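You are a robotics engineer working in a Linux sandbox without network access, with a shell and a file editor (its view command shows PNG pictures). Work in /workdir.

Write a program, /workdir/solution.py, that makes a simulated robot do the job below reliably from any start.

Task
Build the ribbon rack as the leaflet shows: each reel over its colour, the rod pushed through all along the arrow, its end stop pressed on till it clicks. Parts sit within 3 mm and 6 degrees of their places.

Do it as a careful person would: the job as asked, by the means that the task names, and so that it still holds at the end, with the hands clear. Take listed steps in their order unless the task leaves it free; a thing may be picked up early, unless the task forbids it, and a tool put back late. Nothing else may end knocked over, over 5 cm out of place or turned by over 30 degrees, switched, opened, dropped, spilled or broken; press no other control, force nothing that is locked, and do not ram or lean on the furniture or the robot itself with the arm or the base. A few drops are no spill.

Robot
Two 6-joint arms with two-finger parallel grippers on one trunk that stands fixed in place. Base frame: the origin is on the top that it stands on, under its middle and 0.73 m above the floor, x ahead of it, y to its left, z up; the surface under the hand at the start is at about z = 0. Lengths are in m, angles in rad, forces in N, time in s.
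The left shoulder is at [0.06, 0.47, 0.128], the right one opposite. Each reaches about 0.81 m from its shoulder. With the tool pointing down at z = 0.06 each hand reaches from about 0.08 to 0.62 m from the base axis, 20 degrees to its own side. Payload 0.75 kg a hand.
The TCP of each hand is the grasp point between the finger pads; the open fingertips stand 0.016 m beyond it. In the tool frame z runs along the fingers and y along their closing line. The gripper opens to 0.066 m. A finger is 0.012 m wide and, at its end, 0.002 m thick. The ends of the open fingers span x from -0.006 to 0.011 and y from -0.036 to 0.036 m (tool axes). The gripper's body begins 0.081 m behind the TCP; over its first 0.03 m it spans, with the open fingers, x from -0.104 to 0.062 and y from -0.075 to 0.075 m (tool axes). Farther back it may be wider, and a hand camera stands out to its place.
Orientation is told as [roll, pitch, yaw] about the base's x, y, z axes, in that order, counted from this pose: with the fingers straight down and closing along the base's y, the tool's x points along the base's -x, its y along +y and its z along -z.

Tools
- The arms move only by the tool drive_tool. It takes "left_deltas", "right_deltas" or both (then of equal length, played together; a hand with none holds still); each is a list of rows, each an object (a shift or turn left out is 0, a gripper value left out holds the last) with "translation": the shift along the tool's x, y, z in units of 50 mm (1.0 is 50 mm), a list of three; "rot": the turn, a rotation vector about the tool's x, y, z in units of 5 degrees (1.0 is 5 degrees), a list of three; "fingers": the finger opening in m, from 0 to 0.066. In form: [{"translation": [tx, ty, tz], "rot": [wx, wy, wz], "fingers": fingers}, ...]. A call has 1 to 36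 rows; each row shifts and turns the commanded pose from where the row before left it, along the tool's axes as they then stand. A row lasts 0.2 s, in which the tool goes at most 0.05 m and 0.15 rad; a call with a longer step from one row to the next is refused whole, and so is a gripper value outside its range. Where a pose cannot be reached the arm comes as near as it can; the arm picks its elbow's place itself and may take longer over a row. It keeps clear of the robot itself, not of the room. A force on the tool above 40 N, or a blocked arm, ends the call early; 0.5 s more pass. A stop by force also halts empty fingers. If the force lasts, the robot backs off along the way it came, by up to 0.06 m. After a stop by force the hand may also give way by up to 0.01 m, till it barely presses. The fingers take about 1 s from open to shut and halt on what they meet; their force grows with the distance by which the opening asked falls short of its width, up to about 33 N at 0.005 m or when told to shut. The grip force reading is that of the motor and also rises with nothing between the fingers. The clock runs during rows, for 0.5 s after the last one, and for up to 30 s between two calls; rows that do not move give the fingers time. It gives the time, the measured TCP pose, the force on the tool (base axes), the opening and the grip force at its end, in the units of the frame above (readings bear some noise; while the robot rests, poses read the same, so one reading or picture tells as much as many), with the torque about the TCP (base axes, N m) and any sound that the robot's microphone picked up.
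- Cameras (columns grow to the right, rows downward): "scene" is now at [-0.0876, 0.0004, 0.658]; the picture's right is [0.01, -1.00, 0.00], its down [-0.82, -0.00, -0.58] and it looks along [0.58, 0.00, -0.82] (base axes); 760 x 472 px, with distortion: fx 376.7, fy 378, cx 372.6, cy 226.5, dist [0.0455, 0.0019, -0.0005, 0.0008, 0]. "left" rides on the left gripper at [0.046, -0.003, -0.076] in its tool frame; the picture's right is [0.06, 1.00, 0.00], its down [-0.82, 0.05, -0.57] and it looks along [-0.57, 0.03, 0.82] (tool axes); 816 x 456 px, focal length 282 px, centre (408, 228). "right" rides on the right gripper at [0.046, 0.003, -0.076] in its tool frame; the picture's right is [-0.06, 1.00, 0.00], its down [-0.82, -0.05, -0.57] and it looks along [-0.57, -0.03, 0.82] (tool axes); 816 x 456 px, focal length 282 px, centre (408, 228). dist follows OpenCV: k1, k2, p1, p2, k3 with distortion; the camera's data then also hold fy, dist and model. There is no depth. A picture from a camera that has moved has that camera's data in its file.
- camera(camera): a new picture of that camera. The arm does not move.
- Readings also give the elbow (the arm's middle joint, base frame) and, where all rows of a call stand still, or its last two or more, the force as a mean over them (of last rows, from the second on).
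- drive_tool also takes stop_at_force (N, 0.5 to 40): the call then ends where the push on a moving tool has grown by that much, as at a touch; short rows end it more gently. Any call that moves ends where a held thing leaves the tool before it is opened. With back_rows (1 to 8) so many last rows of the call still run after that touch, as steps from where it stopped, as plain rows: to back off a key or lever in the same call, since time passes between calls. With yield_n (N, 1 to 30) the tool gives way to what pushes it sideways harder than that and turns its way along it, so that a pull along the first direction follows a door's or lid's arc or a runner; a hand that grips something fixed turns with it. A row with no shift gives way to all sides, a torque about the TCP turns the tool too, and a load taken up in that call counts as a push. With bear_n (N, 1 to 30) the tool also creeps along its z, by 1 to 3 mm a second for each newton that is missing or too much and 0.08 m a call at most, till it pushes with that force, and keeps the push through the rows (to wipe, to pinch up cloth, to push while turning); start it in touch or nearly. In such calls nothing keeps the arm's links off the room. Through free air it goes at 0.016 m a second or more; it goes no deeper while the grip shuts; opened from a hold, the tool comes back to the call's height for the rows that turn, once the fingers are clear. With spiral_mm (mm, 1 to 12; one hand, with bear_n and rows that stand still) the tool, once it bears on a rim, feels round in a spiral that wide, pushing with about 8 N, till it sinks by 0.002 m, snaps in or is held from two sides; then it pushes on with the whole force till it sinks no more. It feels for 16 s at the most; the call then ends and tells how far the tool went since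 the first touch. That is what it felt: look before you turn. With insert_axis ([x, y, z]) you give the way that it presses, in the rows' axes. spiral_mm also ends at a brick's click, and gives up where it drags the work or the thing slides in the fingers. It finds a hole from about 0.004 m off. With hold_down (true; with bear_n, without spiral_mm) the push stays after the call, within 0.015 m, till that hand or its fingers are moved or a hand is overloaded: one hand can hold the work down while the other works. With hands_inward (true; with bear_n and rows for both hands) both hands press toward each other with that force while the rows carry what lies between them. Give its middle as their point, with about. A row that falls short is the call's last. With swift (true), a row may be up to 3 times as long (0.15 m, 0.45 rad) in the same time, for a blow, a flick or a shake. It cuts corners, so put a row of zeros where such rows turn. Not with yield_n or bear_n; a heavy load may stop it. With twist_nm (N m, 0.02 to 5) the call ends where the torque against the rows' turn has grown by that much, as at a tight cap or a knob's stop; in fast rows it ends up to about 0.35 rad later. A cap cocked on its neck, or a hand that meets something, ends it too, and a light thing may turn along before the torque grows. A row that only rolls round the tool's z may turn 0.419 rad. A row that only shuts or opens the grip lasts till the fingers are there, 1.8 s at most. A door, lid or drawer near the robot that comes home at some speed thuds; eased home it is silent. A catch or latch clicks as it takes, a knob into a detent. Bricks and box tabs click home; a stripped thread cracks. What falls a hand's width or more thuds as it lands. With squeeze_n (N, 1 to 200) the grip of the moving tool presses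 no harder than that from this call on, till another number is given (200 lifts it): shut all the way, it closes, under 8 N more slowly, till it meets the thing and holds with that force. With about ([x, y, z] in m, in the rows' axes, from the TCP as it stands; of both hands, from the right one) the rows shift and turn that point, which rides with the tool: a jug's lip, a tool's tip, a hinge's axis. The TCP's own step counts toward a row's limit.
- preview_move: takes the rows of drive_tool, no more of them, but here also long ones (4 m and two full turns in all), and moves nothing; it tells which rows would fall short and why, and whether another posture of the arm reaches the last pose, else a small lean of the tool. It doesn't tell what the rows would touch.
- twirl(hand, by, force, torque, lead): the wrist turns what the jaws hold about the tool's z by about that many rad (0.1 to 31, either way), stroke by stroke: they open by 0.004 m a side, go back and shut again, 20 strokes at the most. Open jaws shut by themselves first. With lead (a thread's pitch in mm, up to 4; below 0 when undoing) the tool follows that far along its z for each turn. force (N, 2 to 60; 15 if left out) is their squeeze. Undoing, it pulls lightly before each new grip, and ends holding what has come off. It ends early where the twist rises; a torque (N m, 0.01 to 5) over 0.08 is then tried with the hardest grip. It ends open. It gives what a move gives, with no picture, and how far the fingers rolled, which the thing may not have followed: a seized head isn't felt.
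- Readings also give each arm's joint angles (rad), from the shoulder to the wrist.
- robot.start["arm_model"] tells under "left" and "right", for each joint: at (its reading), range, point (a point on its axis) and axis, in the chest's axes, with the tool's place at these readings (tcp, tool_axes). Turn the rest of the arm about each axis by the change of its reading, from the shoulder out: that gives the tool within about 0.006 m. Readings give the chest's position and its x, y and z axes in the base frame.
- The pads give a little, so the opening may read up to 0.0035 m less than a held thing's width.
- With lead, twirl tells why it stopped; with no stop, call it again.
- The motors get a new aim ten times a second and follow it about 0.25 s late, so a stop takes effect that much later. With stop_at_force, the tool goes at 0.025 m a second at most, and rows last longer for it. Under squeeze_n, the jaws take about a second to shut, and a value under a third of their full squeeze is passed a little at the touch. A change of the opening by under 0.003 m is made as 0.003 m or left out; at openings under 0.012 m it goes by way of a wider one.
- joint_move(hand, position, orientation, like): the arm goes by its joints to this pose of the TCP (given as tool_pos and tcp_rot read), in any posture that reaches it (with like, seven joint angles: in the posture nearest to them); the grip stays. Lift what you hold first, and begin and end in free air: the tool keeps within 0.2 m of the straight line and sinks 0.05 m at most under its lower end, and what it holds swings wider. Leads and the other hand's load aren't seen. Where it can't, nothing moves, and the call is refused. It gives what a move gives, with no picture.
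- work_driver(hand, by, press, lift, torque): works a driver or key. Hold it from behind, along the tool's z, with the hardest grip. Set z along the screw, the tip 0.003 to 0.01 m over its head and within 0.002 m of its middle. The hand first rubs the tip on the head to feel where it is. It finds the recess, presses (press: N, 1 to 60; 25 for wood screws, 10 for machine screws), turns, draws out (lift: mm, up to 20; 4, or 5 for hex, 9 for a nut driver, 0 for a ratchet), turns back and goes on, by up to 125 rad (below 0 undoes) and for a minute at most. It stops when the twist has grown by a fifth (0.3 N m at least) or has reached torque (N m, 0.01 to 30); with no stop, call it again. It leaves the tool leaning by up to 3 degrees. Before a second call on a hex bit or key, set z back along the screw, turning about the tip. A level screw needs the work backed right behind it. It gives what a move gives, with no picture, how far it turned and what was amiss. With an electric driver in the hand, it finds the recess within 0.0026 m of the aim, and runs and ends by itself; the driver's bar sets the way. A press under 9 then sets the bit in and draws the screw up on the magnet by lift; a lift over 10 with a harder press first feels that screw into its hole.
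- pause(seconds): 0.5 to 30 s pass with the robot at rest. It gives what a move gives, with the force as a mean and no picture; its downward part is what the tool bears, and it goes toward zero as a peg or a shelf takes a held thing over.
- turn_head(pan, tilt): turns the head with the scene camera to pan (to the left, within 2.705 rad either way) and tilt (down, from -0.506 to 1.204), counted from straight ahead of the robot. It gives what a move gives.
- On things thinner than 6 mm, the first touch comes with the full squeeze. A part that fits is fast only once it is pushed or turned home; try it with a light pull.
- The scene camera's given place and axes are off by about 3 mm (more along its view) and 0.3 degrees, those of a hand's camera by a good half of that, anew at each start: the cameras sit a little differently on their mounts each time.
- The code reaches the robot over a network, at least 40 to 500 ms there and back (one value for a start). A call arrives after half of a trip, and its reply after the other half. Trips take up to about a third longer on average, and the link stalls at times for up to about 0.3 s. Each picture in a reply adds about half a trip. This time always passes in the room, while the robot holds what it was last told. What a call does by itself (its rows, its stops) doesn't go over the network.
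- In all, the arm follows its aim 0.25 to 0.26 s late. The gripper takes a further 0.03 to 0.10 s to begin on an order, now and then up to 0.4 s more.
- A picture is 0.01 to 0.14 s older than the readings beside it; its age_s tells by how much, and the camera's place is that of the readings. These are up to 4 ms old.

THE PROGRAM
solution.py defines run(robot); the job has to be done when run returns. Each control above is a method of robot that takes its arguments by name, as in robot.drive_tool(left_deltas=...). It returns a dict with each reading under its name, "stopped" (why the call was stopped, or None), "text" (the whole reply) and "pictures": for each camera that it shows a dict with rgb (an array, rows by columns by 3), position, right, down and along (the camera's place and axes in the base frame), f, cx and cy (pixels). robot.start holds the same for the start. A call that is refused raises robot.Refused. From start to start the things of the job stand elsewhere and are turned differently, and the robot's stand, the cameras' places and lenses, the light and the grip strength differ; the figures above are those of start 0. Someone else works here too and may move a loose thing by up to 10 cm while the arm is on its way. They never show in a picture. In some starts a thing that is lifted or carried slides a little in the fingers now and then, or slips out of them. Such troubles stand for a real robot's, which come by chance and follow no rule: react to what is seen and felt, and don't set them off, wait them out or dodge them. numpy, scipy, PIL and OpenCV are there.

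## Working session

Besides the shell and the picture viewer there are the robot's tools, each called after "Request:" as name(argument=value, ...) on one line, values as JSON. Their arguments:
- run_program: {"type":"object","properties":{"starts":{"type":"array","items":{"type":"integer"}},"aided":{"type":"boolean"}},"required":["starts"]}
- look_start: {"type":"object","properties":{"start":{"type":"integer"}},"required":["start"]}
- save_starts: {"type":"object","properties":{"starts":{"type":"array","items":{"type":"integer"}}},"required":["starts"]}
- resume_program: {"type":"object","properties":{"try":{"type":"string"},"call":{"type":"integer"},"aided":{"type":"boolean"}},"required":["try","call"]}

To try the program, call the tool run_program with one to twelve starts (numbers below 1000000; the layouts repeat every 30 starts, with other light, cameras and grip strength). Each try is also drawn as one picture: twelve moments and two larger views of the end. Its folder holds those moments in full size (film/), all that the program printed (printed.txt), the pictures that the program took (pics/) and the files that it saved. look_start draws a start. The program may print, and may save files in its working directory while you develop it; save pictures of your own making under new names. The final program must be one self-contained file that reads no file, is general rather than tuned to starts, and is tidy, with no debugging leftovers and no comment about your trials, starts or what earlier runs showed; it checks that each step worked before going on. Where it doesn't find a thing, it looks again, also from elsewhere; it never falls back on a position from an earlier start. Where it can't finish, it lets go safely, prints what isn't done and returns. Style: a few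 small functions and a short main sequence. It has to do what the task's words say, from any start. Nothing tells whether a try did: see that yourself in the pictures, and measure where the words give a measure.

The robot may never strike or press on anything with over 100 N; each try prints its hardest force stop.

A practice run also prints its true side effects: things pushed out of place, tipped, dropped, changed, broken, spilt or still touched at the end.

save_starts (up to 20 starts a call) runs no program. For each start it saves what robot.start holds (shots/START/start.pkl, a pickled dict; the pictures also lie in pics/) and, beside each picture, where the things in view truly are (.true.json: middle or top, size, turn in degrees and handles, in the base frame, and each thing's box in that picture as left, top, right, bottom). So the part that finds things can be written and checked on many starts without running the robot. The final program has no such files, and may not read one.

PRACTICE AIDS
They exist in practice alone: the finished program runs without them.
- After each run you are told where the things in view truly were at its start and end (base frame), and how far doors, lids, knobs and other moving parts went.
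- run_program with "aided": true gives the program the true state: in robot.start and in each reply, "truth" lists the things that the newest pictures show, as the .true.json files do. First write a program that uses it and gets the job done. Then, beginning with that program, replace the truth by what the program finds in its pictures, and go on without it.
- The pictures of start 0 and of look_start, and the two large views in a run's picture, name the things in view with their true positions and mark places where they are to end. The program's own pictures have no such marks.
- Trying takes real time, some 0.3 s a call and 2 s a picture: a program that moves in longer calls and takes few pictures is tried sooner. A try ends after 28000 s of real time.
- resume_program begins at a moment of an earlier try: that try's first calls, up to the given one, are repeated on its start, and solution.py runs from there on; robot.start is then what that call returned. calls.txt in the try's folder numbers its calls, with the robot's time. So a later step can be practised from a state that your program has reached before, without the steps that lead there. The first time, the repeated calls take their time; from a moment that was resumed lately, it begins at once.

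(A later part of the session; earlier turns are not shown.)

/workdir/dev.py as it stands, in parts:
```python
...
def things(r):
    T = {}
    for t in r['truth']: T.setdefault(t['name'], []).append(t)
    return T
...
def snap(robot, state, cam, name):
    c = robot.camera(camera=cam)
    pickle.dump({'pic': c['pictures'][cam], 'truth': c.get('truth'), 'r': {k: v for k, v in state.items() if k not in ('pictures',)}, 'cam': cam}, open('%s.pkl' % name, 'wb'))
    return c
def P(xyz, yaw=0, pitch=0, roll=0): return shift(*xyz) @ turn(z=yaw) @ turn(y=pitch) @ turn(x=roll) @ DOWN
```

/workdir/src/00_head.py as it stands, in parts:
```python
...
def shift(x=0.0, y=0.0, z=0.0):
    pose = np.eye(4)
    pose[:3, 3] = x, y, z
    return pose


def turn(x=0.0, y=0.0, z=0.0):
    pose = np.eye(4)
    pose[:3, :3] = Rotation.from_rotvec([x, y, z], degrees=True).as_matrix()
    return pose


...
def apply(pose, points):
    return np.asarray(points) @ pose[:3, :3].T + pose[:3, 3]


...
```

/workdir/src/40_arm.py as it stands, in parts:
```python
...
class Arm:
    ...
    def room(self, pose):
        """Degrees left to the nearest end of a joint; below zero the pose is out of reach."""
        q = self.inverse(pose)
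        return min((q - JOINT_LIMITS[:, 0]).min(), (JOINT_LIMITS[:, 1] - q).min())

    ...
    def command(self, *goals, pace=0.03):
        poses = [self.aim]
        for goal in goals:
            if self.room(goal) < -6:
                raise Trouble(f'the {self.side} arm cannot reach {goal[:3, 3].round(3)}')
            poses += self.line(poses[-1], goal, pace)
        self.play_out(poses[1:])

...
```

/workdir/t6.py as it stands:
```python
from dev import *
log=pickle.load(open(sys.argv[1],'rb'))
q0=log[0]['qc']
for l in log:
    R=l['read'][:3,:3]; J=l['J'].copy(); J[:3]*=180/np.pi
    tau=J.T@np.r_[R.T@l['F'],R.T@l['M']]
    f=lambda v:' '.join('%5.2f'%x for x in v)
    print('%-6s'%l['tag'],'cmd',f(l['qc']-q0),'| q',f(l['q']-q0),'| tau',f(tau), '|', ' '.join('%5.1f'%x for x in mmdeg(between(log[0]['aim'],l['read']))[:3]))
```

```bash
cd /workdir; python3 t6.py runs/010_start25/log.pkl | head -72
```

```text
arr    cmd  0.00  0.00  0.00  0.00  0.00  0.00 | q -0.19  0.44 -0.10  0.32  0.25 -0.03 | tau -0.17 -1.64 -1.12 -0.18 -0.05 -0.01 |   0.3  -1.1   4.0
pause  cmd  0.00  0.00  0.00  0.00  0.00  0.00 | q -0.19  0.56  0.02  0.32  0.13 -0.03 | tau  0.05 -2.13 -1.55 -0.12 -0.16  0.04 |   0.5  -1.1   4.6
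pause  cmd  0.00  0.00  0.00  0.00  0.00  0.00 | q -0.19  0.56  0.02  0.32  0.13 -0.03 | tau -0.74 -1.87 -1.20 -0.34  0.03  0.03 |   0.8  -1.3   5.1
pause  cmd  0.00  0.00  0.00  0.00  0.00  0.00 | q -0.19  0.56  0.13  0.32  0.02 -0.03 | tau -0.82 -1.09 -0.63 -0.32  0.12 -0.00 |   0.9  -1.7   5.5
pause  cmd  0.00  0.00  0.00  0.00  0.00  0.00 | q -0.19  0.67  0.13  0.32  0.02 -0.03 | tau  0.00 -0.95 -0.53 -0.01  0.07  0.01 |   1.2  -1.9   5.9
zero   cmd  0.00  0.00  0.00  0.00  0.00  0.00 | q -0.19  0.67  0.13  0.32  0.02 -0.03 | tau -0.29 -1.27 -0.61 -0.13  0.18  0.01 |   1.7  -1.8   6.4
zero   cmd  0.00  0.00  0.00  0.00  0.00  0.00 | q -0.19  0.67  0.19  0.32  0.02 -0.03 | tau -0.20 -1.10 -0.45 -0.11  0.23  0.01 |   1.7  -1.8   6.6
zero   cmd  0.00  0.00  0.00  0.00  0.00  0.00 | q -0.19  0.67  0.19  0.32  0.02 -0.03 | tau -0.05 -1.16 -0.58 -0.09  0.12 -0.00 |   1.9  -1.9   6.8
zero   cmd  0.00  0.00  0.00  0.00  0.00  0.00 | q -0.19  0.67  0.19  0.32  0.02 -0.03 | tau  0.02 -0.75 -0.17  0.01  0.27  0.01 |   1.9  -2.0   7.0
j3 1   cmd -0.00  0.00 -0.00  0.10  0.00 -0.00 | q -0.19  0.73  0.19  0.32  0.02  0.03 | tau -0.82 -0.23  0.78 -0.16  0.84  0.01 |   2.0  -2.0   7.3
j3 2   cmd -0.00  0.00 -0.00  0.20  0.00 -0.00 | q -0.08  0.73  0.19  0.32  0.02  0.03 | tau -0.47 -0.42  0.40 -0.09  0.57 -0.01 |   2.3  -1.7   7.6
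j3 3   cmd -0.00  0.00 -0.00  0.30  0.00 -0.00 | q -0.08  0.73  0.19  0.20  0.02  0.03 | tau -0.13 -0.53  0.61  0.02  0.78 -0.02 |   2.5  -1.8   7.8
j3 4   cmd -0.00  0.00 -0.00  0.40  0.00 -0.00 | q -0.08  0.84  0.19  0.49  0.02  0.03 | tau  0.35 -1.13 -0.76 -0.04 -0.08 -0.02 |   3.3  -1.7   8.2
j3 5   cmd -0.00  0.00 -0.00  0.50  0.00 -0.00 | q -0.08  0.84  0.30  0.49 -0.10  0.03 | tau -0.04  0.09  0.02 -0.09 -0.01 -0.06 |   3.6  -1.8   8.5
j3 6   cmd -0.00  0.00 -0.00  0.60  0.00  0.00 | q -0.08  0.84  0.30  0.49 -0.10  0.03 | tau -0.16 -0.09 -0.00 -0.15  0.08 -0.04 |   3.7  -1.8   8.8
j3 7   cmd -0.00  0.00 -0.00  0.70  0.00 -0.00 | q -0.08  0.84  0.30  0.72  0.02  0.03 | tau -0.44 -0.11  0.01 -0.23 -0.02 -0.03 |   4.7  -1.5   8.8
j3 8   cmd -0.00  0.00 -0.00  0.80  0.00 -0.00 | q -0.08  0.84  0.30  0.72  0.02  0.03 | tau -0.58 -0.07  0.08 -0.25  0.05 -0.01 |   4.9  -1.6   8.8
j3 9   cmd -0.00  0.00 -0.00  0.90  0.00 -0.00 | q -0.08  0.84  0.30  0.72  0.02  0.03 | tau -0.30  0.06  0.31 -0.16  0.17 -0.06 |   5.1  -1.6   9.0
j3 10  cmd -0.00  0.00 -0.00  1.00  0.00 -0.00 | q -0.08  0.84  0.30  0.89  0.02  0.03 | tau -0.30  0.27  0.24 -0.13 -0.03 -0.00 |   5.6  -1.6   9.2
j3 9   cmd -0.00  0.00 -0.00  0.90  0.00 -0.00 | q -0.08  0.84  0.30  0.89  0.02  0.03 | tau -0.08 -0.09  0.11 -0.06  0.05 -0.03 |   5.7  -1.8   9.2
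j3 8   cmd -0.00  0.00 -0.00  0.80  0.00 -0.00 | q -0.08  0.84  0.30  1.00  0.13  0.03 | tau -0.21  0.55  0.80 -0.01  0.33 -0.02 |   5.7  -1.8   9.2
j3 7   cmd -0.00  0.00 -0.00  0.70  0.00 -0.00 | q -0.08  0.96  0.30  1.00  0.13  0.03 | tau -0.15  0.25  0.69 -0.05  0.39  0.01 |   5.7  -1.8   9.2
j3 6   cmd -0.00  0.00 -0.00  0.60  0.00  0.00 | q -0.08  0.96  0.30  1.00  0.13  0.03 | tau -0.23 -0.15  0.39 -0.12  0.35 -0.01 |   5.8  -1.8   9.3
j3 5   cmd -0.00  0.00 -0.00  0.50  0.00 -0.00 | q -0.08  0.96  0.30  1.00  0.13 -0.03 | tau  0.33  0.15  0.25  0.19  0.25 -0.01 |   5.7  -1.8   9.3
j3 4   cmd -0.00  0.00 -0.00  0.40  0.00 -0.00 | q -0.08  0.96  0.30  0.89  0.13 -0.03 | tau -0.04 -0.26 -0.02  0.06  0.20  0.02 |   5.6  -1.7   9.5
j3 3   cmd -0.00  0.00 -0.00  0.30  0.00 -0.00 | q -0.08  0.96  0.30  0.32  0.13  0.14 | tau -0.17 -0.32 -0.06  0.00  0.13  0.04 |   3.8  -2.3   9.7
j3 2   cmd -0.00  0.00 -0.00  0.20  0.00 -0.00 | q -0.08  0.96  0.30  0.32  0.13  0.14 | tau -0.23 -0.10 -0.06  0.02  0.01  0.04 |   3.9  -2.3   9.7
j3 1   cmd -0.00  0.00 -0.00  0.10  0.00 -0.00 | q -0.02  0.96  0.30  0.20  0.13  0.14 | tau  0.27 -0.84 -0.88  0.04 -0.30  0.03 |   4.0  -2.4   9.9
j3 0   cmd -0.00  0.00 -0.00 -0.00  0.00 -0.00 | q -0.02  0.96  0.30  0.20  0.02  0.14 | tau -0.27 -0.49 -0.75 -0.13 -0.35 -0.01 |   4.1  -2.4  10.1
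j4 1   cmd -0.00  0.00 -0.00  0.00  0.10 -0.00 | q -0.02  0.96  0.42  0.20  0.02  0.14 | tau  0.05 -0.70 -0.37 -0.00  0.04  0.02 |   4.1  -2.4  10.2
j4 2   cmd -0.00  0.00 -0.00  0.00  0.20 -0.00 | q -0.02  0.96  0.42  0.20  0.02  0.14 | tau  0.57 -1.19 -2.27 -0.04 -1.29 -0.02 |   4.2  -2.6  10.5
j4 3   cmd -0.00  0.00 -0.00  0.00  0.30 -0.00 | q -0.02  0.96  0.53  0.20  0.02  0.14 | tau -0.30 -0.57 -0.81 -0.17 -0.34  0.00 |   4.3  -2.8  10.5
j4 4   cmd -0.00  0.00 -0.00  0.00  0.40 -0.00 | q -0.02  0.96  0.42 -0.03  0.42  0.14 | tau -0.82  0.92  1.77 -0.02  1.00  0.00 |   3.7  -4.0  10.3
j4 5   cmd -0.00  0.00 -0.00 -0.00  0.50 -0.00 | q -0.02  0.96  0.42 -0.03  0.42  0.14 | tau -0.16 -0.50 -0.67 -0.04 -0.22  0.02 |   3.7  -4.0  10.4
j4 6   cmd -0.00  0.00 -0.00 -0.00  0.60 -0.00 | q -0.02  0.96  0.42  0.20  0.42  0.14 | tau  0.17  0.01  0.20  0.00  0.04  0.02 |   4.7  -3.9  10.5
j4 7   cmd -0.00  0.00 -0.00  0.00  0.70 -0.00 | q -0.02  0.96  0.42  0.20  0.53  0.14 | tau  0.06  1.07  1.89  0.17  0.96 -0.02 |   4.8  -4.2  10.4
j4 8   cmd -0.00  0.00 -0.00  0.00  0.80 -0.00 | q -0.02  0.96  0.42  0.20  0.53  0.14 | tau -0.32 -0.54 -1.23 -0.28 -0.76  0.03 |   4.8  -4.3  10.4
j4 9   cmd -0.00  0.00 -0.00 -0.00  0.90 -0.00 | q -0.02  0.96  0.42  0.20  0.53  0.14 | tau  0.34 -0.19 -0.77 -0.02 -0.57  0.01 |   5.0  -4.6  10.6
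j4 10  cmd -0.00  0.00 -0.00  0.00  1.00 -0.00 | q -0.02  0.96  0.30  0.20  1.22 -0.03 | tau  0.01  0.85  1.59  0.22  1.02  0.01 |   5.2  -6.0  10.1
j4 9   cmd -0.00  0.00 -0.00 -0.00  0.90 -0.00 | q -0.02  1.07  0.30  0.20  1.22 -0.03 | tau -0.06  0.08  1.05  0.09  0.92 -0.02 |   5.0  -5.8  10.0
j4 8   cmd -0.00  0.00 -0.00  0.00  0.80 -0.00 | q -0.02  1.07  0.19  0.20  1.22 -0.03 | tau  0.14  0.65  1.86  0.25  1.26 -0.00 |   5.0  -5.9   9.7
j4 7   cmd -0.00  0.00 -0.00  0.00  0.70 -0.00 | q -0.02  1.07  0.19  0.20  1.22 -0.03 | tau -0.21  0.52  1.65  0.13  1.16  0.02 |   4.8  -5.7   9.6
j4 6   cmd -0.00  0.00 -0.00 -0.00  0.60 -0.00 | q -0.02  1.07  0.13  0.20  1.22 -0.03 | tau -0.79  0.94  2.29  0.02  1.49  0.01 |   4.7  -5.3   9.4
j4 5   cmd -0.00  0.00 -0.00 -0.00  0.50 -0.00 | q -0.02  1.07  0.13  0.37  0.65 -0.26 | tau -0.11 -0.64 -1.09 -0.07 -0.56  0.04 |   4.5  -3.1   9.8
j4 4   cmd -0.00  0.00 -0.00  0.00  0.40 -0.00 | q -0.02  1.07  0.13  0.32  0.53 -0.26 | tau  0.35 -0.52 -0.79  0.07 -0.40 -0.02 |   4.7  -3.2   9.9
j4 3   cmd -0.00  0.00 -0.00  0.00  0.30 -0.00 | q -0.02  1.07  0.19  0.32  0.53 -0.26 | tau -0.30 -0.55 -0.77 -0.16 -0.34 -0.01 |   4.5  -3.3  10.0
j4 2   cmd -0.00  0.00 -0.00  0.00  0.20 -0.00 | q -0.02  1.07  0.19  0.32  0.53 -0.26 | tau -0.25 -0.06  1.23  0.10  1.00  0.00 |   4.4  -3.3   9.9
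j4 1   cmd -0.00  0.00 -0.00  0.00  0.10 -0.00 | q -0.02  1.07  0.13  0.32  0.65 -0.26 | tau -0.05  0.39  1.05  0.14  0.65 -0.00 |   4.3  -3.1   9.8
j4 0   cmd -0.00  0.00 -0.00 -0.00  0.00 -0.00 | q -0.02  1.07  0.13 -0.08  0.42 -0.03 | tau -0.59 -0.77 -0.76 -0.25 -0.14 -0.00 |   3.2  -2.9  10.0
t0 1   cmd  0.03 -0.02  0.05 -0.00 -0.02  0.04 | q  0.10  1.13  0.13 -0.08  0.42  0.14 | tau -0.03  0.12  0.14  0.08  0.21  0.01 |   3.9  -2.2   9.9
t0 2   cmd  0.06 -0.04  0.09 -0.01 -0.04  0.08 | q  0.10  1.13  0.13 -0.08  0.30  0.14 | tau  0.11 -0.59 -0.25  0.06  0.20  0.03 |   4.0  -2.1  10.1
t0 3   cmd  0.09 -0.05  0.14 -0.01 -0.06  0.11 | q  0.10  1.13  0.13 -0.08  0.30  0.14 | tau -0.20 -0.25 -0.08 -0.02  0.17  0.04 |   4.1  -2.0  10.2
t0 4   cmd  0.12 -0.07  0.19 -0.02 -0.08  0.15 | q  0.10  1.13  0.13 -0.08  0.30  0.14 | tau  0.17 -0.63 -0.98 -0.02 -0.49  0.01 |   4.2  -2.0  10.3
t0 5   cmd  0.15 -0.09  0.23 -0.02 -0.10  0.19 | q  0.10  1.13  0.19 -0.08  0.25  0.14 | tau  0.46 -0.89 -1.20  0.09 -0.50  0.01 |   4.3  -2.3  10.3
t0 6   cmd  0.18 -0.11  0.28 -0.03 -0.12  0.23 | q  0.10  1.13  0.19 -0.08  0.25  0.26 | tau -0.13 -1.14 -1.26 -0.14 -0.39  0.03 |   4.4  -2.3  10.5
t0 7   cmd  0.21 -0.12  0.32 -0.03 -0.14  0.26 | q  0.21  1.13  0.30 -0.20  0.25  0.26 | tau  0.18 -0.75 -1.16 -0.05 -0.62 -0.02 |   4.6  -2.3  10.7
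t0 8   cmd  0.24 -0.14  0.37 -0.03 -0.16  0.30 | q  0.32  1.13  0.30 -0.20  0.25  0.37 | tau -0.48 -0.22 -1.88 -0.31 -1.37  0.03 |   5.8  -2.2  10.6
t0 9   cmd  0.27 -0.16  0.42 -0.04 -0.18  0.34 | q  0.32  1.13  0.42 -0.20  0.13  0.37 | tau  0.10 -0.62 -1.84 -0.14 -1.15 -0.01 |   6.0  -2.4  10.7
t0 10  cmd  0.31 -0.18  0.46 -0.04 -0.20  0.38 | q  0.32  1.07  0.42 -0.20  0.13  0.37 | tau -0.01 -0.50 -1.52 -0.13 -0.98 -0.04 |   6.3  -2.2  10.8
t0 9   cmd  0.27 -0.16  0.42 -0.04 -0.18  0.34 | q  0.32  1.07  0.53 -0.20  0.13  0.37 | tau -0.04  0.07 -0.42 -0.01 -0.39 -0.03 |   6.3  -2.2  10.8
t0 8   cmd  0.24 -0.14  0.37 -0.03 -0.16  0.30 | q  0.32  1.07  0.53 -0.20  0.13  0.37 | tau -0.08 -0.62 -0.85 -0.10 -0.42 -0.00 |   6.5  -2.2  10.8
t0 7   cmd  0.21 -0.12  0.32 -0.03 -0.14  0.26 | q  0.32  1.07  0.53 -0.20  0.13  0.37 | tau  0.02  0.04 -0.71 -0.01 -0.55  0.04 |   6.5  -2.3  10.8
t0 6   cmd  0.18 -0.11  0.28 -0.03 -0.12  0.23 | q  0.32  1.07  0.53 -0.20  0.13  0.37 | tau  0.11 -0.48 -1.01 -0.03 -0.61  0.01 |   6.5  -2.3  10.8
t0 5   cmd  0.15 -0.09  0.23 -0.02 -0.10  0.19 | q  0.32  1.07  0.53 -0.20  0.13  0.37 | tau -0.11 -0.06  0.11 -0.02  0.13 -0.01 |   6.5  -2.3  10.7
t0 4   cmd  0.12 -0.07  0.19 -0.02 -0.08  0.15 | q  0.32  1.07  0.53 -0.20  0.13  0.37 | tau  0.32  0.13  0.38  0.14  0.26 -0.02 |   6.4  -2.3  10.6
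t0 3   cmd  0.09 -0.05  0.14 -0.01 -0.06  0.11 | q  0.32  1.07  0.53 -0.20  0.13  0.37 | tau  0.26  0.21  0.08  0.13 -0.03  0.00 |   6.3  -2.2  10.5
t0 2   cmd  0.06 -0.04  0.09 -0.01 -0.04  0.08 | q  0.32  1.07  0.53 -0.20  0.13  0.37 | tau -0.02  0.04 -0.01  0.01 -0.03  0.01 |   6.2  -2.2  10.4
t0 1   cmd  0.03 -0.02  0.05 -0.00 -0.02  0.04 | q  0.32  1.07  0.53 -0.20  0.13  0.37 | tau -0.20  0.86  1.94  0.20  1.23  0.01 |   5.8  -2.2  10.3
t0 0   cmd -0.00  0.00 -0.00  0.00  0.00 -0.00 | q  0.32  1.07  0.42 -0.20  0.13  0.37 | tau -0.61  0.53  0.81 -0.08  0.46  0.04 |   5.6  -2.0  10.2
t1 1   cmd  0.01  0.06 -0.11  0.00  0.05 -0.00 | q  0.32  1.07  0.30 -0.20  0.13  0.26 | tau  0.44  0.86  2.09  0.39  1.29  0.00 |   5.3  -1.8  10.1
t1 2   cmd  0.02  0.13 -0.22  0.01  0.10 -0.00 | q  0.32  1.07  0.30 -0.20  0.13  0.26 | tau -0.57  0.94  2.05  0.05  1.24  0.00 |   5.4  -1.7   9.9
t1 3   cmd  0.03  0.19 -0.33  0.01  0.15 -0.00 | q  0.32  1.07  0.19 -0.20  0.25  0.26 | tau -0.06  0.67  1.52  0.11  0.84 -0.02 |   5.3  -1.6   9.8
```

```bash
cd /workdir; cat > solution.py <<'EOF'
import sys; sys.path.insert(0,'/workdir')
from dev import *
def run(robot):
    st = dict(robot.start); L, R = Arm(robot, 'left', st), Arm(robot, 'right', st)
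    T = things(robot.start); c = lambda n, i=0: np.array(T[n][i]['centre'])
    for a, y in ((L, .3), (R, -.3)):
        g = P([.3, y, .22])
        st.update(robot.joint_move(hand=a.side, position=[.3, y, .22], orientation=[0, 0, 0])); a.aim = g
    n = 0
    def views(a, name, centre, yaw0, lst):
        nonlocal n
        for d, yw, pit in lst:
            g = P(centre + apply(turn(z=yaw0), d), yaw0+yw, pit)
            up = a.aim.copy(); up[2, 3] = max(up[2, 3], .12); up2 = g.copy(); up2[2, 3] = max(g[2, 3], .12)
            if min(a.room(g), a.room(up2)) < 0: print('skip', name, d); continue
            a.command(up, up2, g); st.update(robot.pause(seconds=1)); snap(robot, st, a.side, '%s%02d' % (name, n)); n += 1
    views(L, 'div', c('divider', 5), T['divider'][0]['yaw']+90, [([.02, .1, .12], 0, 0), ([.01, 0, .07], 0, 0), ([-.04, 0, .06], 0, -25), ([0, -.045, .02], 90, -25), ([0, -.04, .06], 90, 0), ([0, -.03, .07], 50, 0), ([.0, .2, .07], 0, 0)])
    views(L, 'reel', c('green ribbon reel'), T['green ribbon reel'][0]['yaw'], [([.03, .1, .12], 0, 0), ([.01, 0, .07], 0, 0), ([-.03, 0.05, .06], 0, -20), ([0, -.045, .03], 90, -15), ([0, -.04, .06], 90, 0), ([0, -.03, .07], 50, 0)])
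    views(L, 'scale', c('brass inch scale'), T['brass inch scale'][0]['yaw']+90, [([.02, 0, .1], 0, 0), ([-.03, 0, .06], 0, -25), ([0, .02, .06], -90, 0), ([0, .03, .08], -50, 0)])
    L.command(shift(z=.05) @ L.aim, P([.3, .3, .22]))
    views(R, 'rod', c('reel rod'), T['reel rod'][0]['yaw'], [([.05, 0, .13], 0, 0), ([.02, .07, .05], 0, 0), ([.02, -.07, .06], 0, 0), ([.06, 0, .04], 0, 0), ([.05, 0, .04], 90, 0), ([.05, -0.02, .04], 90, -25), ([.0, .1, .04], 90, 0), ([.05, 0, .04], -90, 0), ([0, 0, .06], -90, 0)])
    views(R, 'bar', c('guide bar'), T['guide bar'][0]['yaw'], [([.03, 0, .12], -90, 0), ([.0, .02, .05], 0, 0), ([.12, 0, .04], 0, 0), ([-.1, 0, .04], 0, 0), ([0, -.03, .1], -90, 0)])
    R.command(shift(z=.05) @ R.aim, P([.3, -.3, .22]))
    snap(robot, st, 'scene', 'scene')
EOF
```

```text
(no output)
```

Request:
run_program(starts=[25], aided=true)

```text
start 25: the program ran to its end; ended at 191 s after 98 calls; force stops 0; side effects: none; picture: runs/011_start25/film.png
truly, at the start (base frame, m): rack base middle [0.383, -0.038, 0.021], turned -105.0 degrees; divider middle [0.207, 0.35, 0.037], turned -118.0 degrees; divider middle [0.186, 0.311, 0.037], turned -118.0 degrees; divider middle [0.166, 0.272, 0.037], turned -118.0 degrees; divider middle [0.145, 0.233, 0.037], turned -118.0 degrees; divider middle [0.124, 0.195, 0.037], turned -118.0 degrees; divider middle [0.104, 0.156, 0.037], turned -118.0 degrees; red ribbon reel middle [0.33, 0.229, 0.034], turned 2.0 degrees; yellow ribbon reel middle [0.325, 0.394, 0.034], turned 2.0 degrees; green ribbon reel middle [0.332, 0.174, 0.034], turned 2.0 degrees; blue ribbon reel middle [0.328, 0.284, 0.034], turned 2.0 degrees; purple ribbon reel middle [0.327, 0.339,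 0.034], turned 2.0 degrees; reel rod middle [0.258, -0.401, 0.025], turned -1.0 degrees; guide bar middle [0.458, -0.476, 0.005], turned 26.0 degrees; brass inch scale middle [0.231, -0.007, 0.019], turned -64.0 degrees; black end stop middle [0.309, -0.4, 0.016], turned 179.0 degrees
truly, at the end (base frame, m): rack base middle [0.383, -0.038, 0.021], turned -105.0 degrees; divider middle [0.207, 0.35, 0.037], turned -118.0 degrees; divider middle [0.186, 0.311, 0.037], turned -118.0 degrees; divider middle [0.166, 0.272, 0.037], turned -118.0 degrees; divider middle [0.145, 0.233, 0.037], turned -118.0 degrees; divider middle [0.124, 0.195, 0.037], turned -118.0 degrees; divider middle [0.104, 0.156, 0.037], turned -118.0 degrees; red ribbon reel middle [0.33, 0.229, 0.034], turned 2.0 degrees; yellow ribbon reel middle [0.325, 0.394, 0.034], turned 2.0 degrees; green ribbon reel middle [0.332, 0.174, 0.034], turned 2.0 degrees; blue ribbon reel middle [0.328, 0.284, 0.034], turned 2.0 degrees; purple ribbon reel middle [0.327, 0.339, 0.034], turned 2.0 degrees; reel rod middle [0.258, -0.401, 0.025], turned -1.0 degrees; guide bar middle [0.458, -0.476, 0.005], turned 26.0 degrees; brass inch scale middle [0.231, -0.007, 0.019], turned -64.0 degrees; black end stop middle [0.309, -0.4, 0.016], turned 179.0 degrees
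```

```bash
cd /workdir; d=$(ls -d runs/*_start25 | tail -1); python3 mont.py $d/div*.pkl $d/reel*.pkl $d/scale*.pkl -k 100 0 716 300 -c 4 -s 0.7; python3 mont.py $d/rod*.pkl $d/bar*.pkl -k 60 0 756 260 -c 3 -s 0.8 -o v/b.png
```

```text
(no output)
```

View /workdir/v/a.png

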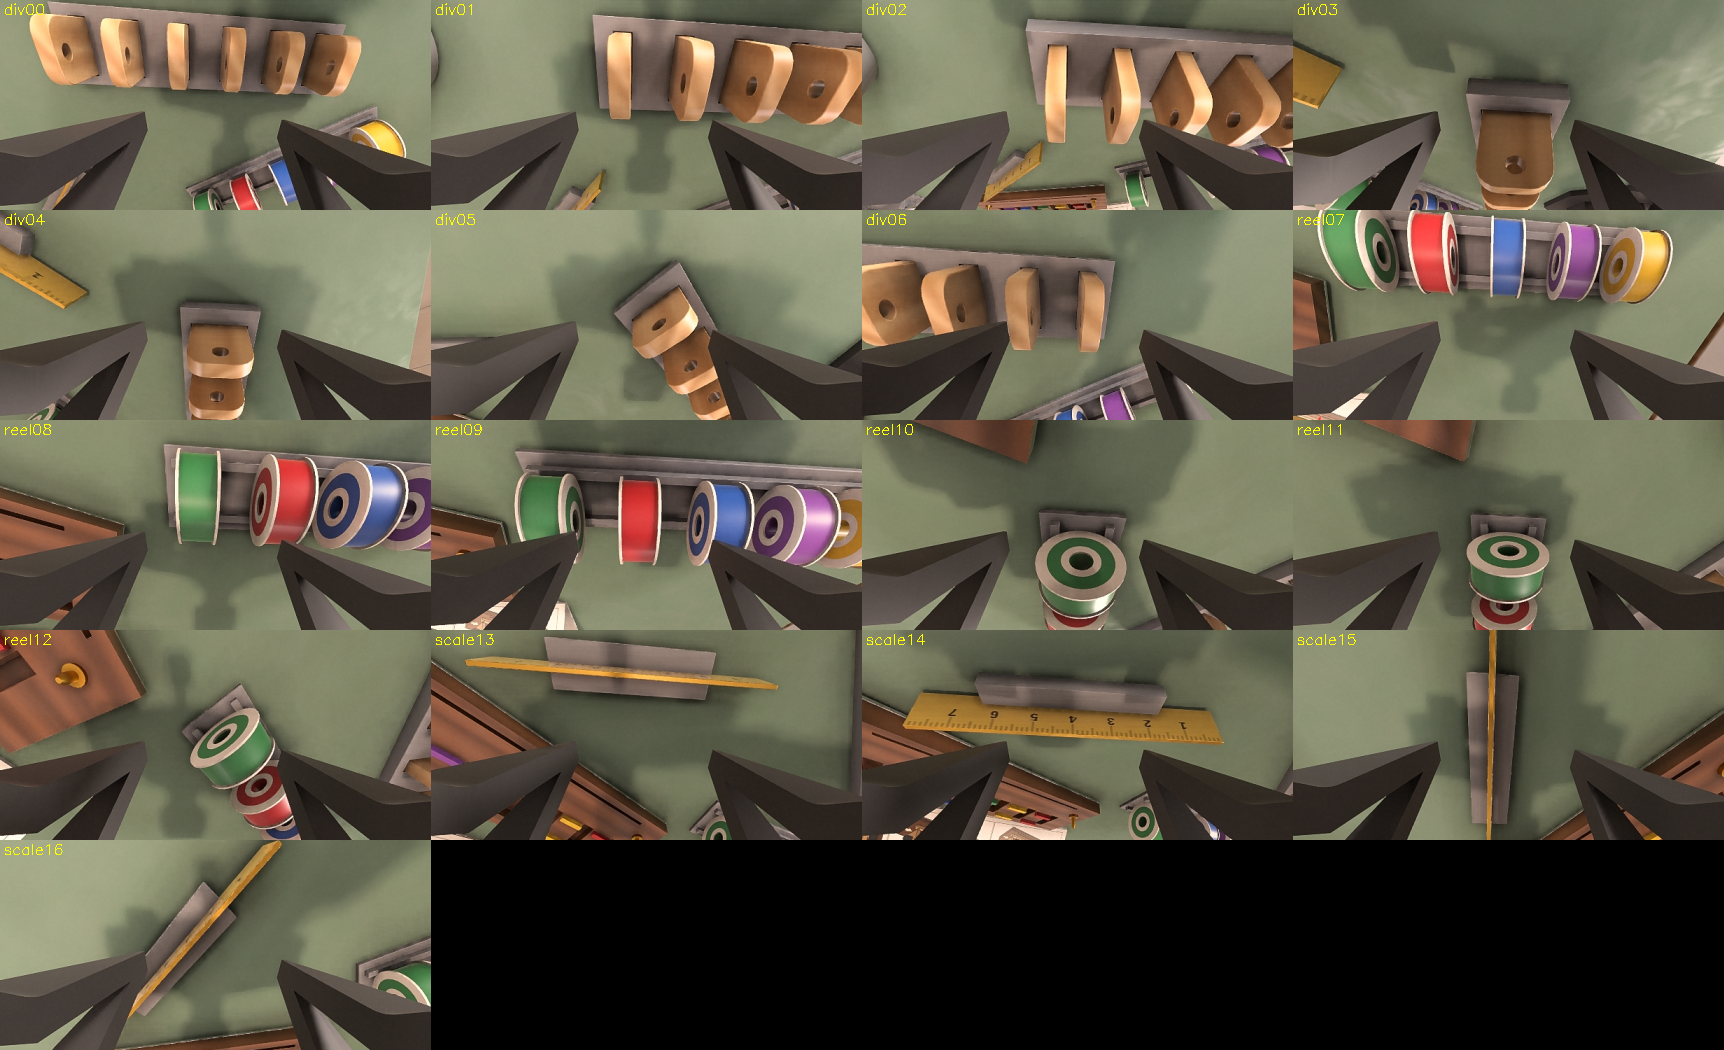

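View /workdir/v/b.png

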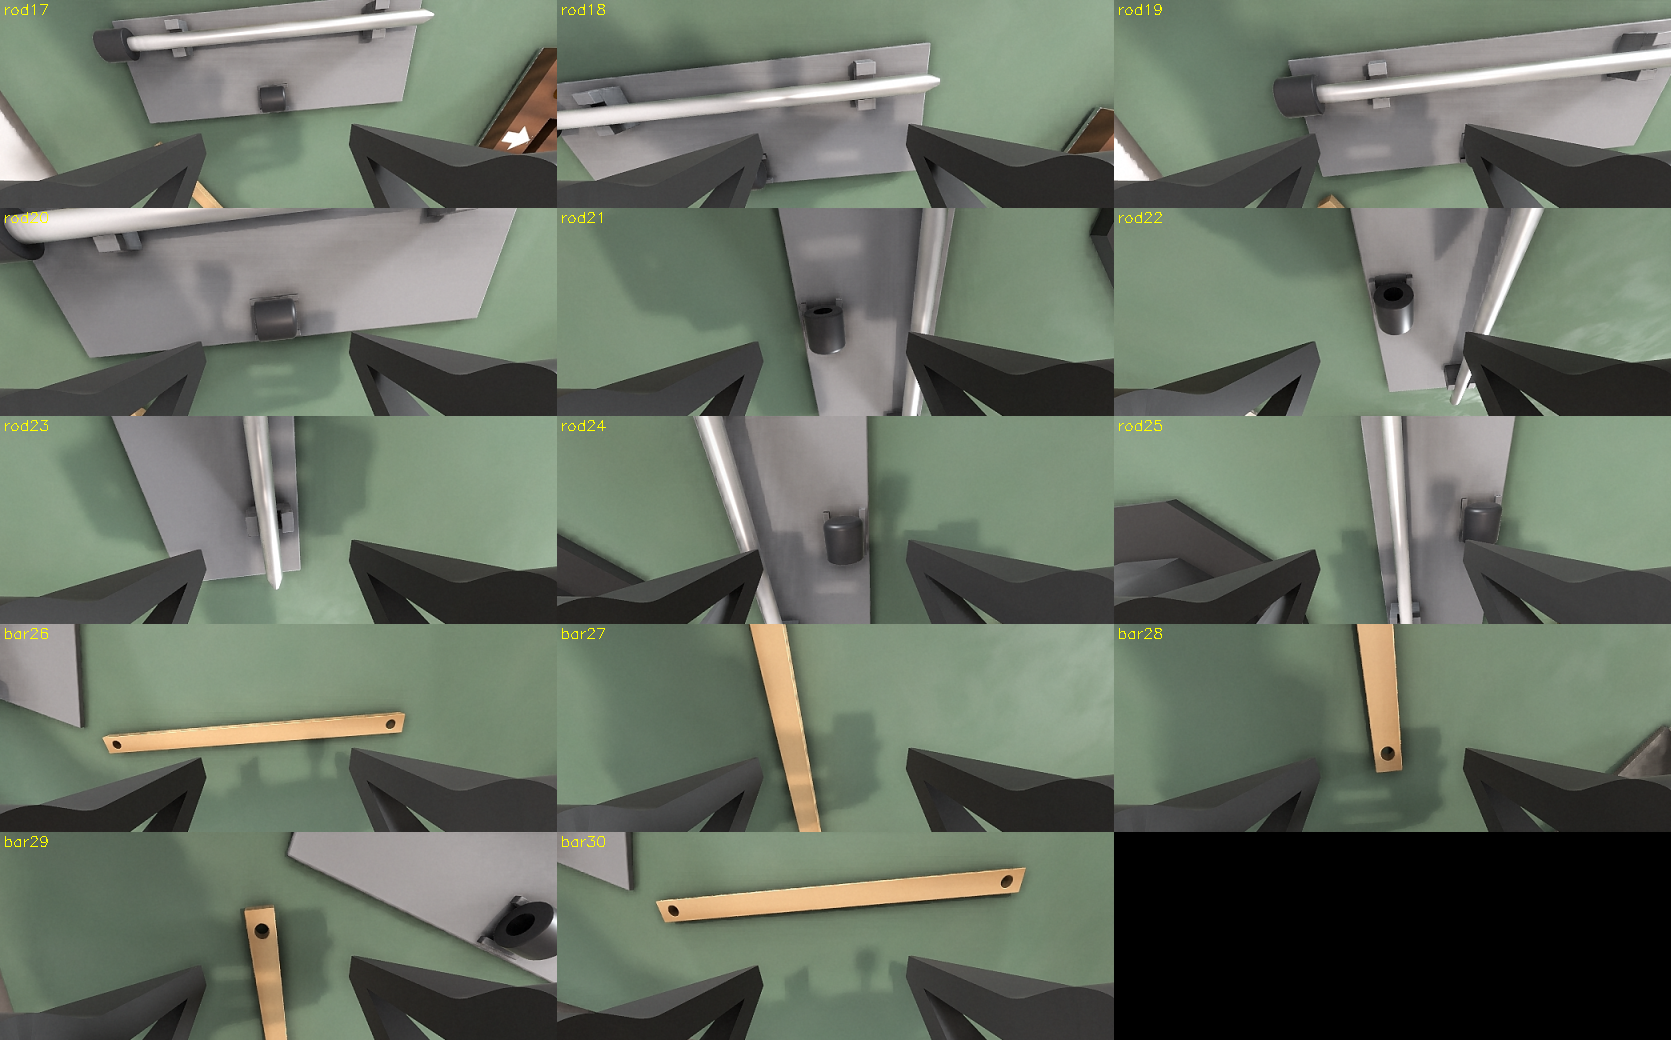

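```bash
cd /workdir; ls; wc -l src/*.py; cat src/00_head.py src/10_shapes.py src/20_models.py
```

```text
__pycache__
bundle.py
dev.py
mont.py
pics
runs
shots
solution.py
src
start0
t1.py
t2.py
t3.py
t4.py
t5.py
t6.py
v
xlib.py
zoom.py
   49 src/00_head.py
   71 src/10_shapes.py
   44 src/20_models.py
  206 src/30_vision.py
  138 src/40_arm.py
  508 total
"""Builds the ribbon rack: dividers, reels, rod, end stop, guide bar and scale.

Every thing has a small model of convex solids whose outline is fitted to the pictures.
The hands are steered by what their own cameras see of the held part and of its place.
Lengths are in metres, angles in degrees, and poses are 4 x 4 matrices.
"""
import cv2
import numpy as np
from scipy.spatial.transform import Rotation

MM = 0.001


# ---------------------------------------------------------------- poses

def shift(x=0.0, y=0.0, z=0.0):
    pose = np.eye(4)
    pose[:3, 3] = x, y, z
    return pose


def turn(x=0.0, y=0.0, z=0.0):
    pose = np.eye(4)
    pose[:3, :3] = Rotation.from_rotvec([x, y, z], degrees=True).as_matrix()
    return pose


def from_twist(twist):
    return shift(*twist[:3]) @ turn(*twist[3:])


def to_twist(pose):
    return np.r_[pose[:3, 3], Rotation.from_matrix(pose[:3, :3]).as_rotvec(degrees=True)]


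def between(a, b):
    """Shift and turn from pose a to pose b, in the axes of a."""
    return to_twist(inv(a) @ b)


def apply(pose, points):
    return np.asarray(points) @ pose[:3, :3].T + pose[:3, 3]


def heading(pose):
    return np.degrees(np.arctan2(pose[1, 0], pose[0, 0]))


inv, norm = np.linalg.inv, np.linalg.norm


# ---------------------------------------------------------------- shapes

class Shape:
    """Convex solids, each given in mm as (first end polygon, second end polygon, colour)."""

    def __init__(self, solids):
        normals, offsets, ends, faces, owners, starts = [], [], [], [], [], []
        for index, (a, b, _) in enumerate(solids):
            a, b = np.array(a) * MM, np.array(b) * MM
            a2, b2, first, count = np.roll(a, -1, 0), np.roll(b, -1, 0), len(normals), len(a)
            normal = np.vstack([np.cross(b2 - a, b - a2), np.cross(a, a2).sum(0), np.cross(b, b2).sum(0)])
            normal /= norm(normal, axis=1, keepdims=True)
            on_face = np.vstack([a, a[0], b[0]])
            normal *= np.sign(((on_face - (a + b).mean(0) / 2) * normal).sum(1))[:, None]
            starts.append(first)
            normals += list(normal)
            offsets += list((normal * on_face).sum(1))
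            for i in range(count):
                ends += [(a[i], b[i]), (a[i], a2[i]), (b[i], b2[i])]
                faces += [(first + i, first + other) for other in ((i - 1) % count, count, count + 1)]
                owners += [index] * 3
        self.normals, self.offsets, self.starts = np.float32(normals), np.float32(offsets), starts
        self.ends, self.faces, self.owners = np.array(ends), np.array(faces), np.array(owners)
        self.colours = np.array([solid[2] for solid in solids], float)
        self.corners = self.ends[:, 0]
        self.radius = norm(self.ends, axis=2).max()

    def silhouette(self, eye):
        facing = self.normals @ eye > self.offsets
        rim = facing[self.faces[:, 0]] != facing[self.faces[:, 1]]
        return self.ends[rim], self.owners[rim]

    def cast(self, eye, rays):
        """Depth and index of the first solid on each ray."""
        depth, solid = np.full(len(rays), np.inf), np.zeros(len(rays), int)
        near = norm(np.cross(rays, eye), axis=1) < self.radius * norm(rays, axis=1)
        slope = np.float32(rays[near]) @ self.normals.T + np.float32(1e-12)
        cut = np.float32(self.offsets - self.normals @ eye) / slope
        enter = np.maximum.reduceat(np.where(slope < 0, cut, -np.inf), self.starts, axis=1)
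        leave = np.minimum.reduceat(np.where(slope > 0, cut, np.inf), self.starts, axis=1)
        enter[(enter >= leave) | (enter < 0)] = np.inf
        depth[near], solid[near] = enter.min(1), enter.argmin(1)
        return depth, solid


def prism(axis, low, high, polygon, colour, upper=None):
    ends = (polygon, low), (polygon if upper is None else upper, high)
    return (*(np.insert(np.array(p, float), axis, at, axis=1) for p, at in ends), colour)


def box(x, y, z, colour):
    return prism(2, *z, [(x[0], y[0]), (x[1], y[0]), (x[1], y[1]), (x[0], y[1])], colour)


def disc(axis, low, high, radius, colour, at=(0, 0), upper=None, sides=20):
    angles = np.arange(sides) * 2 * np.pi / sides
    ring = np.c_[np.cos(angles), np.sin(angles)] * (1 + 3.3 / sides ** 2)
    return prism(axis, low, high, ring * radius + at, colour, ring * (upper or radius) + at)


def around(middle, half):
    return middle - half, middle + half


class Body:
    """A shape at a pose."""

    def __init__(self, name, shape, pose):
        self.name, self.shape, self.pose = name, shape, pose


# ---------------------------------------------------------------- the things, in mm and RGB

TABLE, WALNUT, HOLLOW, BEECH = (115, 145, 120), (122, 86, 70), (36, 24, 18), (205, 165, 120)
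WHITE, BRASS, STEEL, GREY, BLACK = (205, 198, 192), (205, 160, 60), (205, 207, 212), (130, 130, 138), (48, 48, 50)
RIBBONS = {'purple': (140, 85, 160), 'blue': (70, 100, 170), 'green': (75, 140, 88),
           'yellow': (230, 185, 60), 'red': (190, 58, 62)}
UNKNOWN = (np.nan,) * 3


def finger_shape(side):
    tip, root = ([(x0, -1.5 * side), (x1, -1.5 * side), (x1, y * side), (x0, y * side)]
                 for x0, x1, y in ((-3, 12.5, 3), (-12, 28, 19)))
    return Shape([prism(2, 18, -45, tip, UNKNOWN, root), box((-12, 33.5), (-1.5 * side, 24 * side), (-64, -45), UNKNOWN)])


FINGERS = {side: finger_shape(side) for side in (-1, 1)}


def finger_bodies(tool, opening):
    return [Body('finger', shape, tool @ shift(y=side * opening / 2)) for side, shape in FINGERS.items()]


DECK, ROW, PITCH, GROOVE, PEGS = 18, 18, 40, -48, ((-115, -28), (115, -28))
SLOTS = [PITCH * (i - 2.5) for i in range(6)]
CRADLES = {colour: PITCH * (2 - i) for i, colour in enumerate(RIBBONS)}


def base_shape():
    """x runs along the base to the arrow's end, y from the scale's groove to the reels."""
    face = DECK - 1, DECK + 0.02
    solids = [box((-139.5, 139.5), (-57.8, 57.8), (2, DECK), WALNUT), box((-102.2, 102.2), around(GROOVE, 1.85), face, HOLLOW),
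              box((125.6, 138), around(ROW, 4.9), face, WHITE),
              prism(2, *face, [(125.6, ROW - 12), (125.6, ROW + 12), (110.2, ROW)], WHITE)]
    solids += [box(around(x, 6.2), around(ROW, 23.3), face, HOLLOW) for x in SLOTS]
    solids += [box(around(x, 11.9), around(ROW + side, 2.9), (DECK, DECK + 5.7), RIBBONS[colour])
               for colour, x in CRADLES.items() for side in (-19, 19)]
    for at in PEGS:
        solids += [disc(2, DECK, DECK + 4, 6.4, BRASS, at, sides=12), disc(2, DECK, DECK + 18, 2.75, BRASS, at, sides=8)]
    return Shape(solids)


BASE = base_shape()
```

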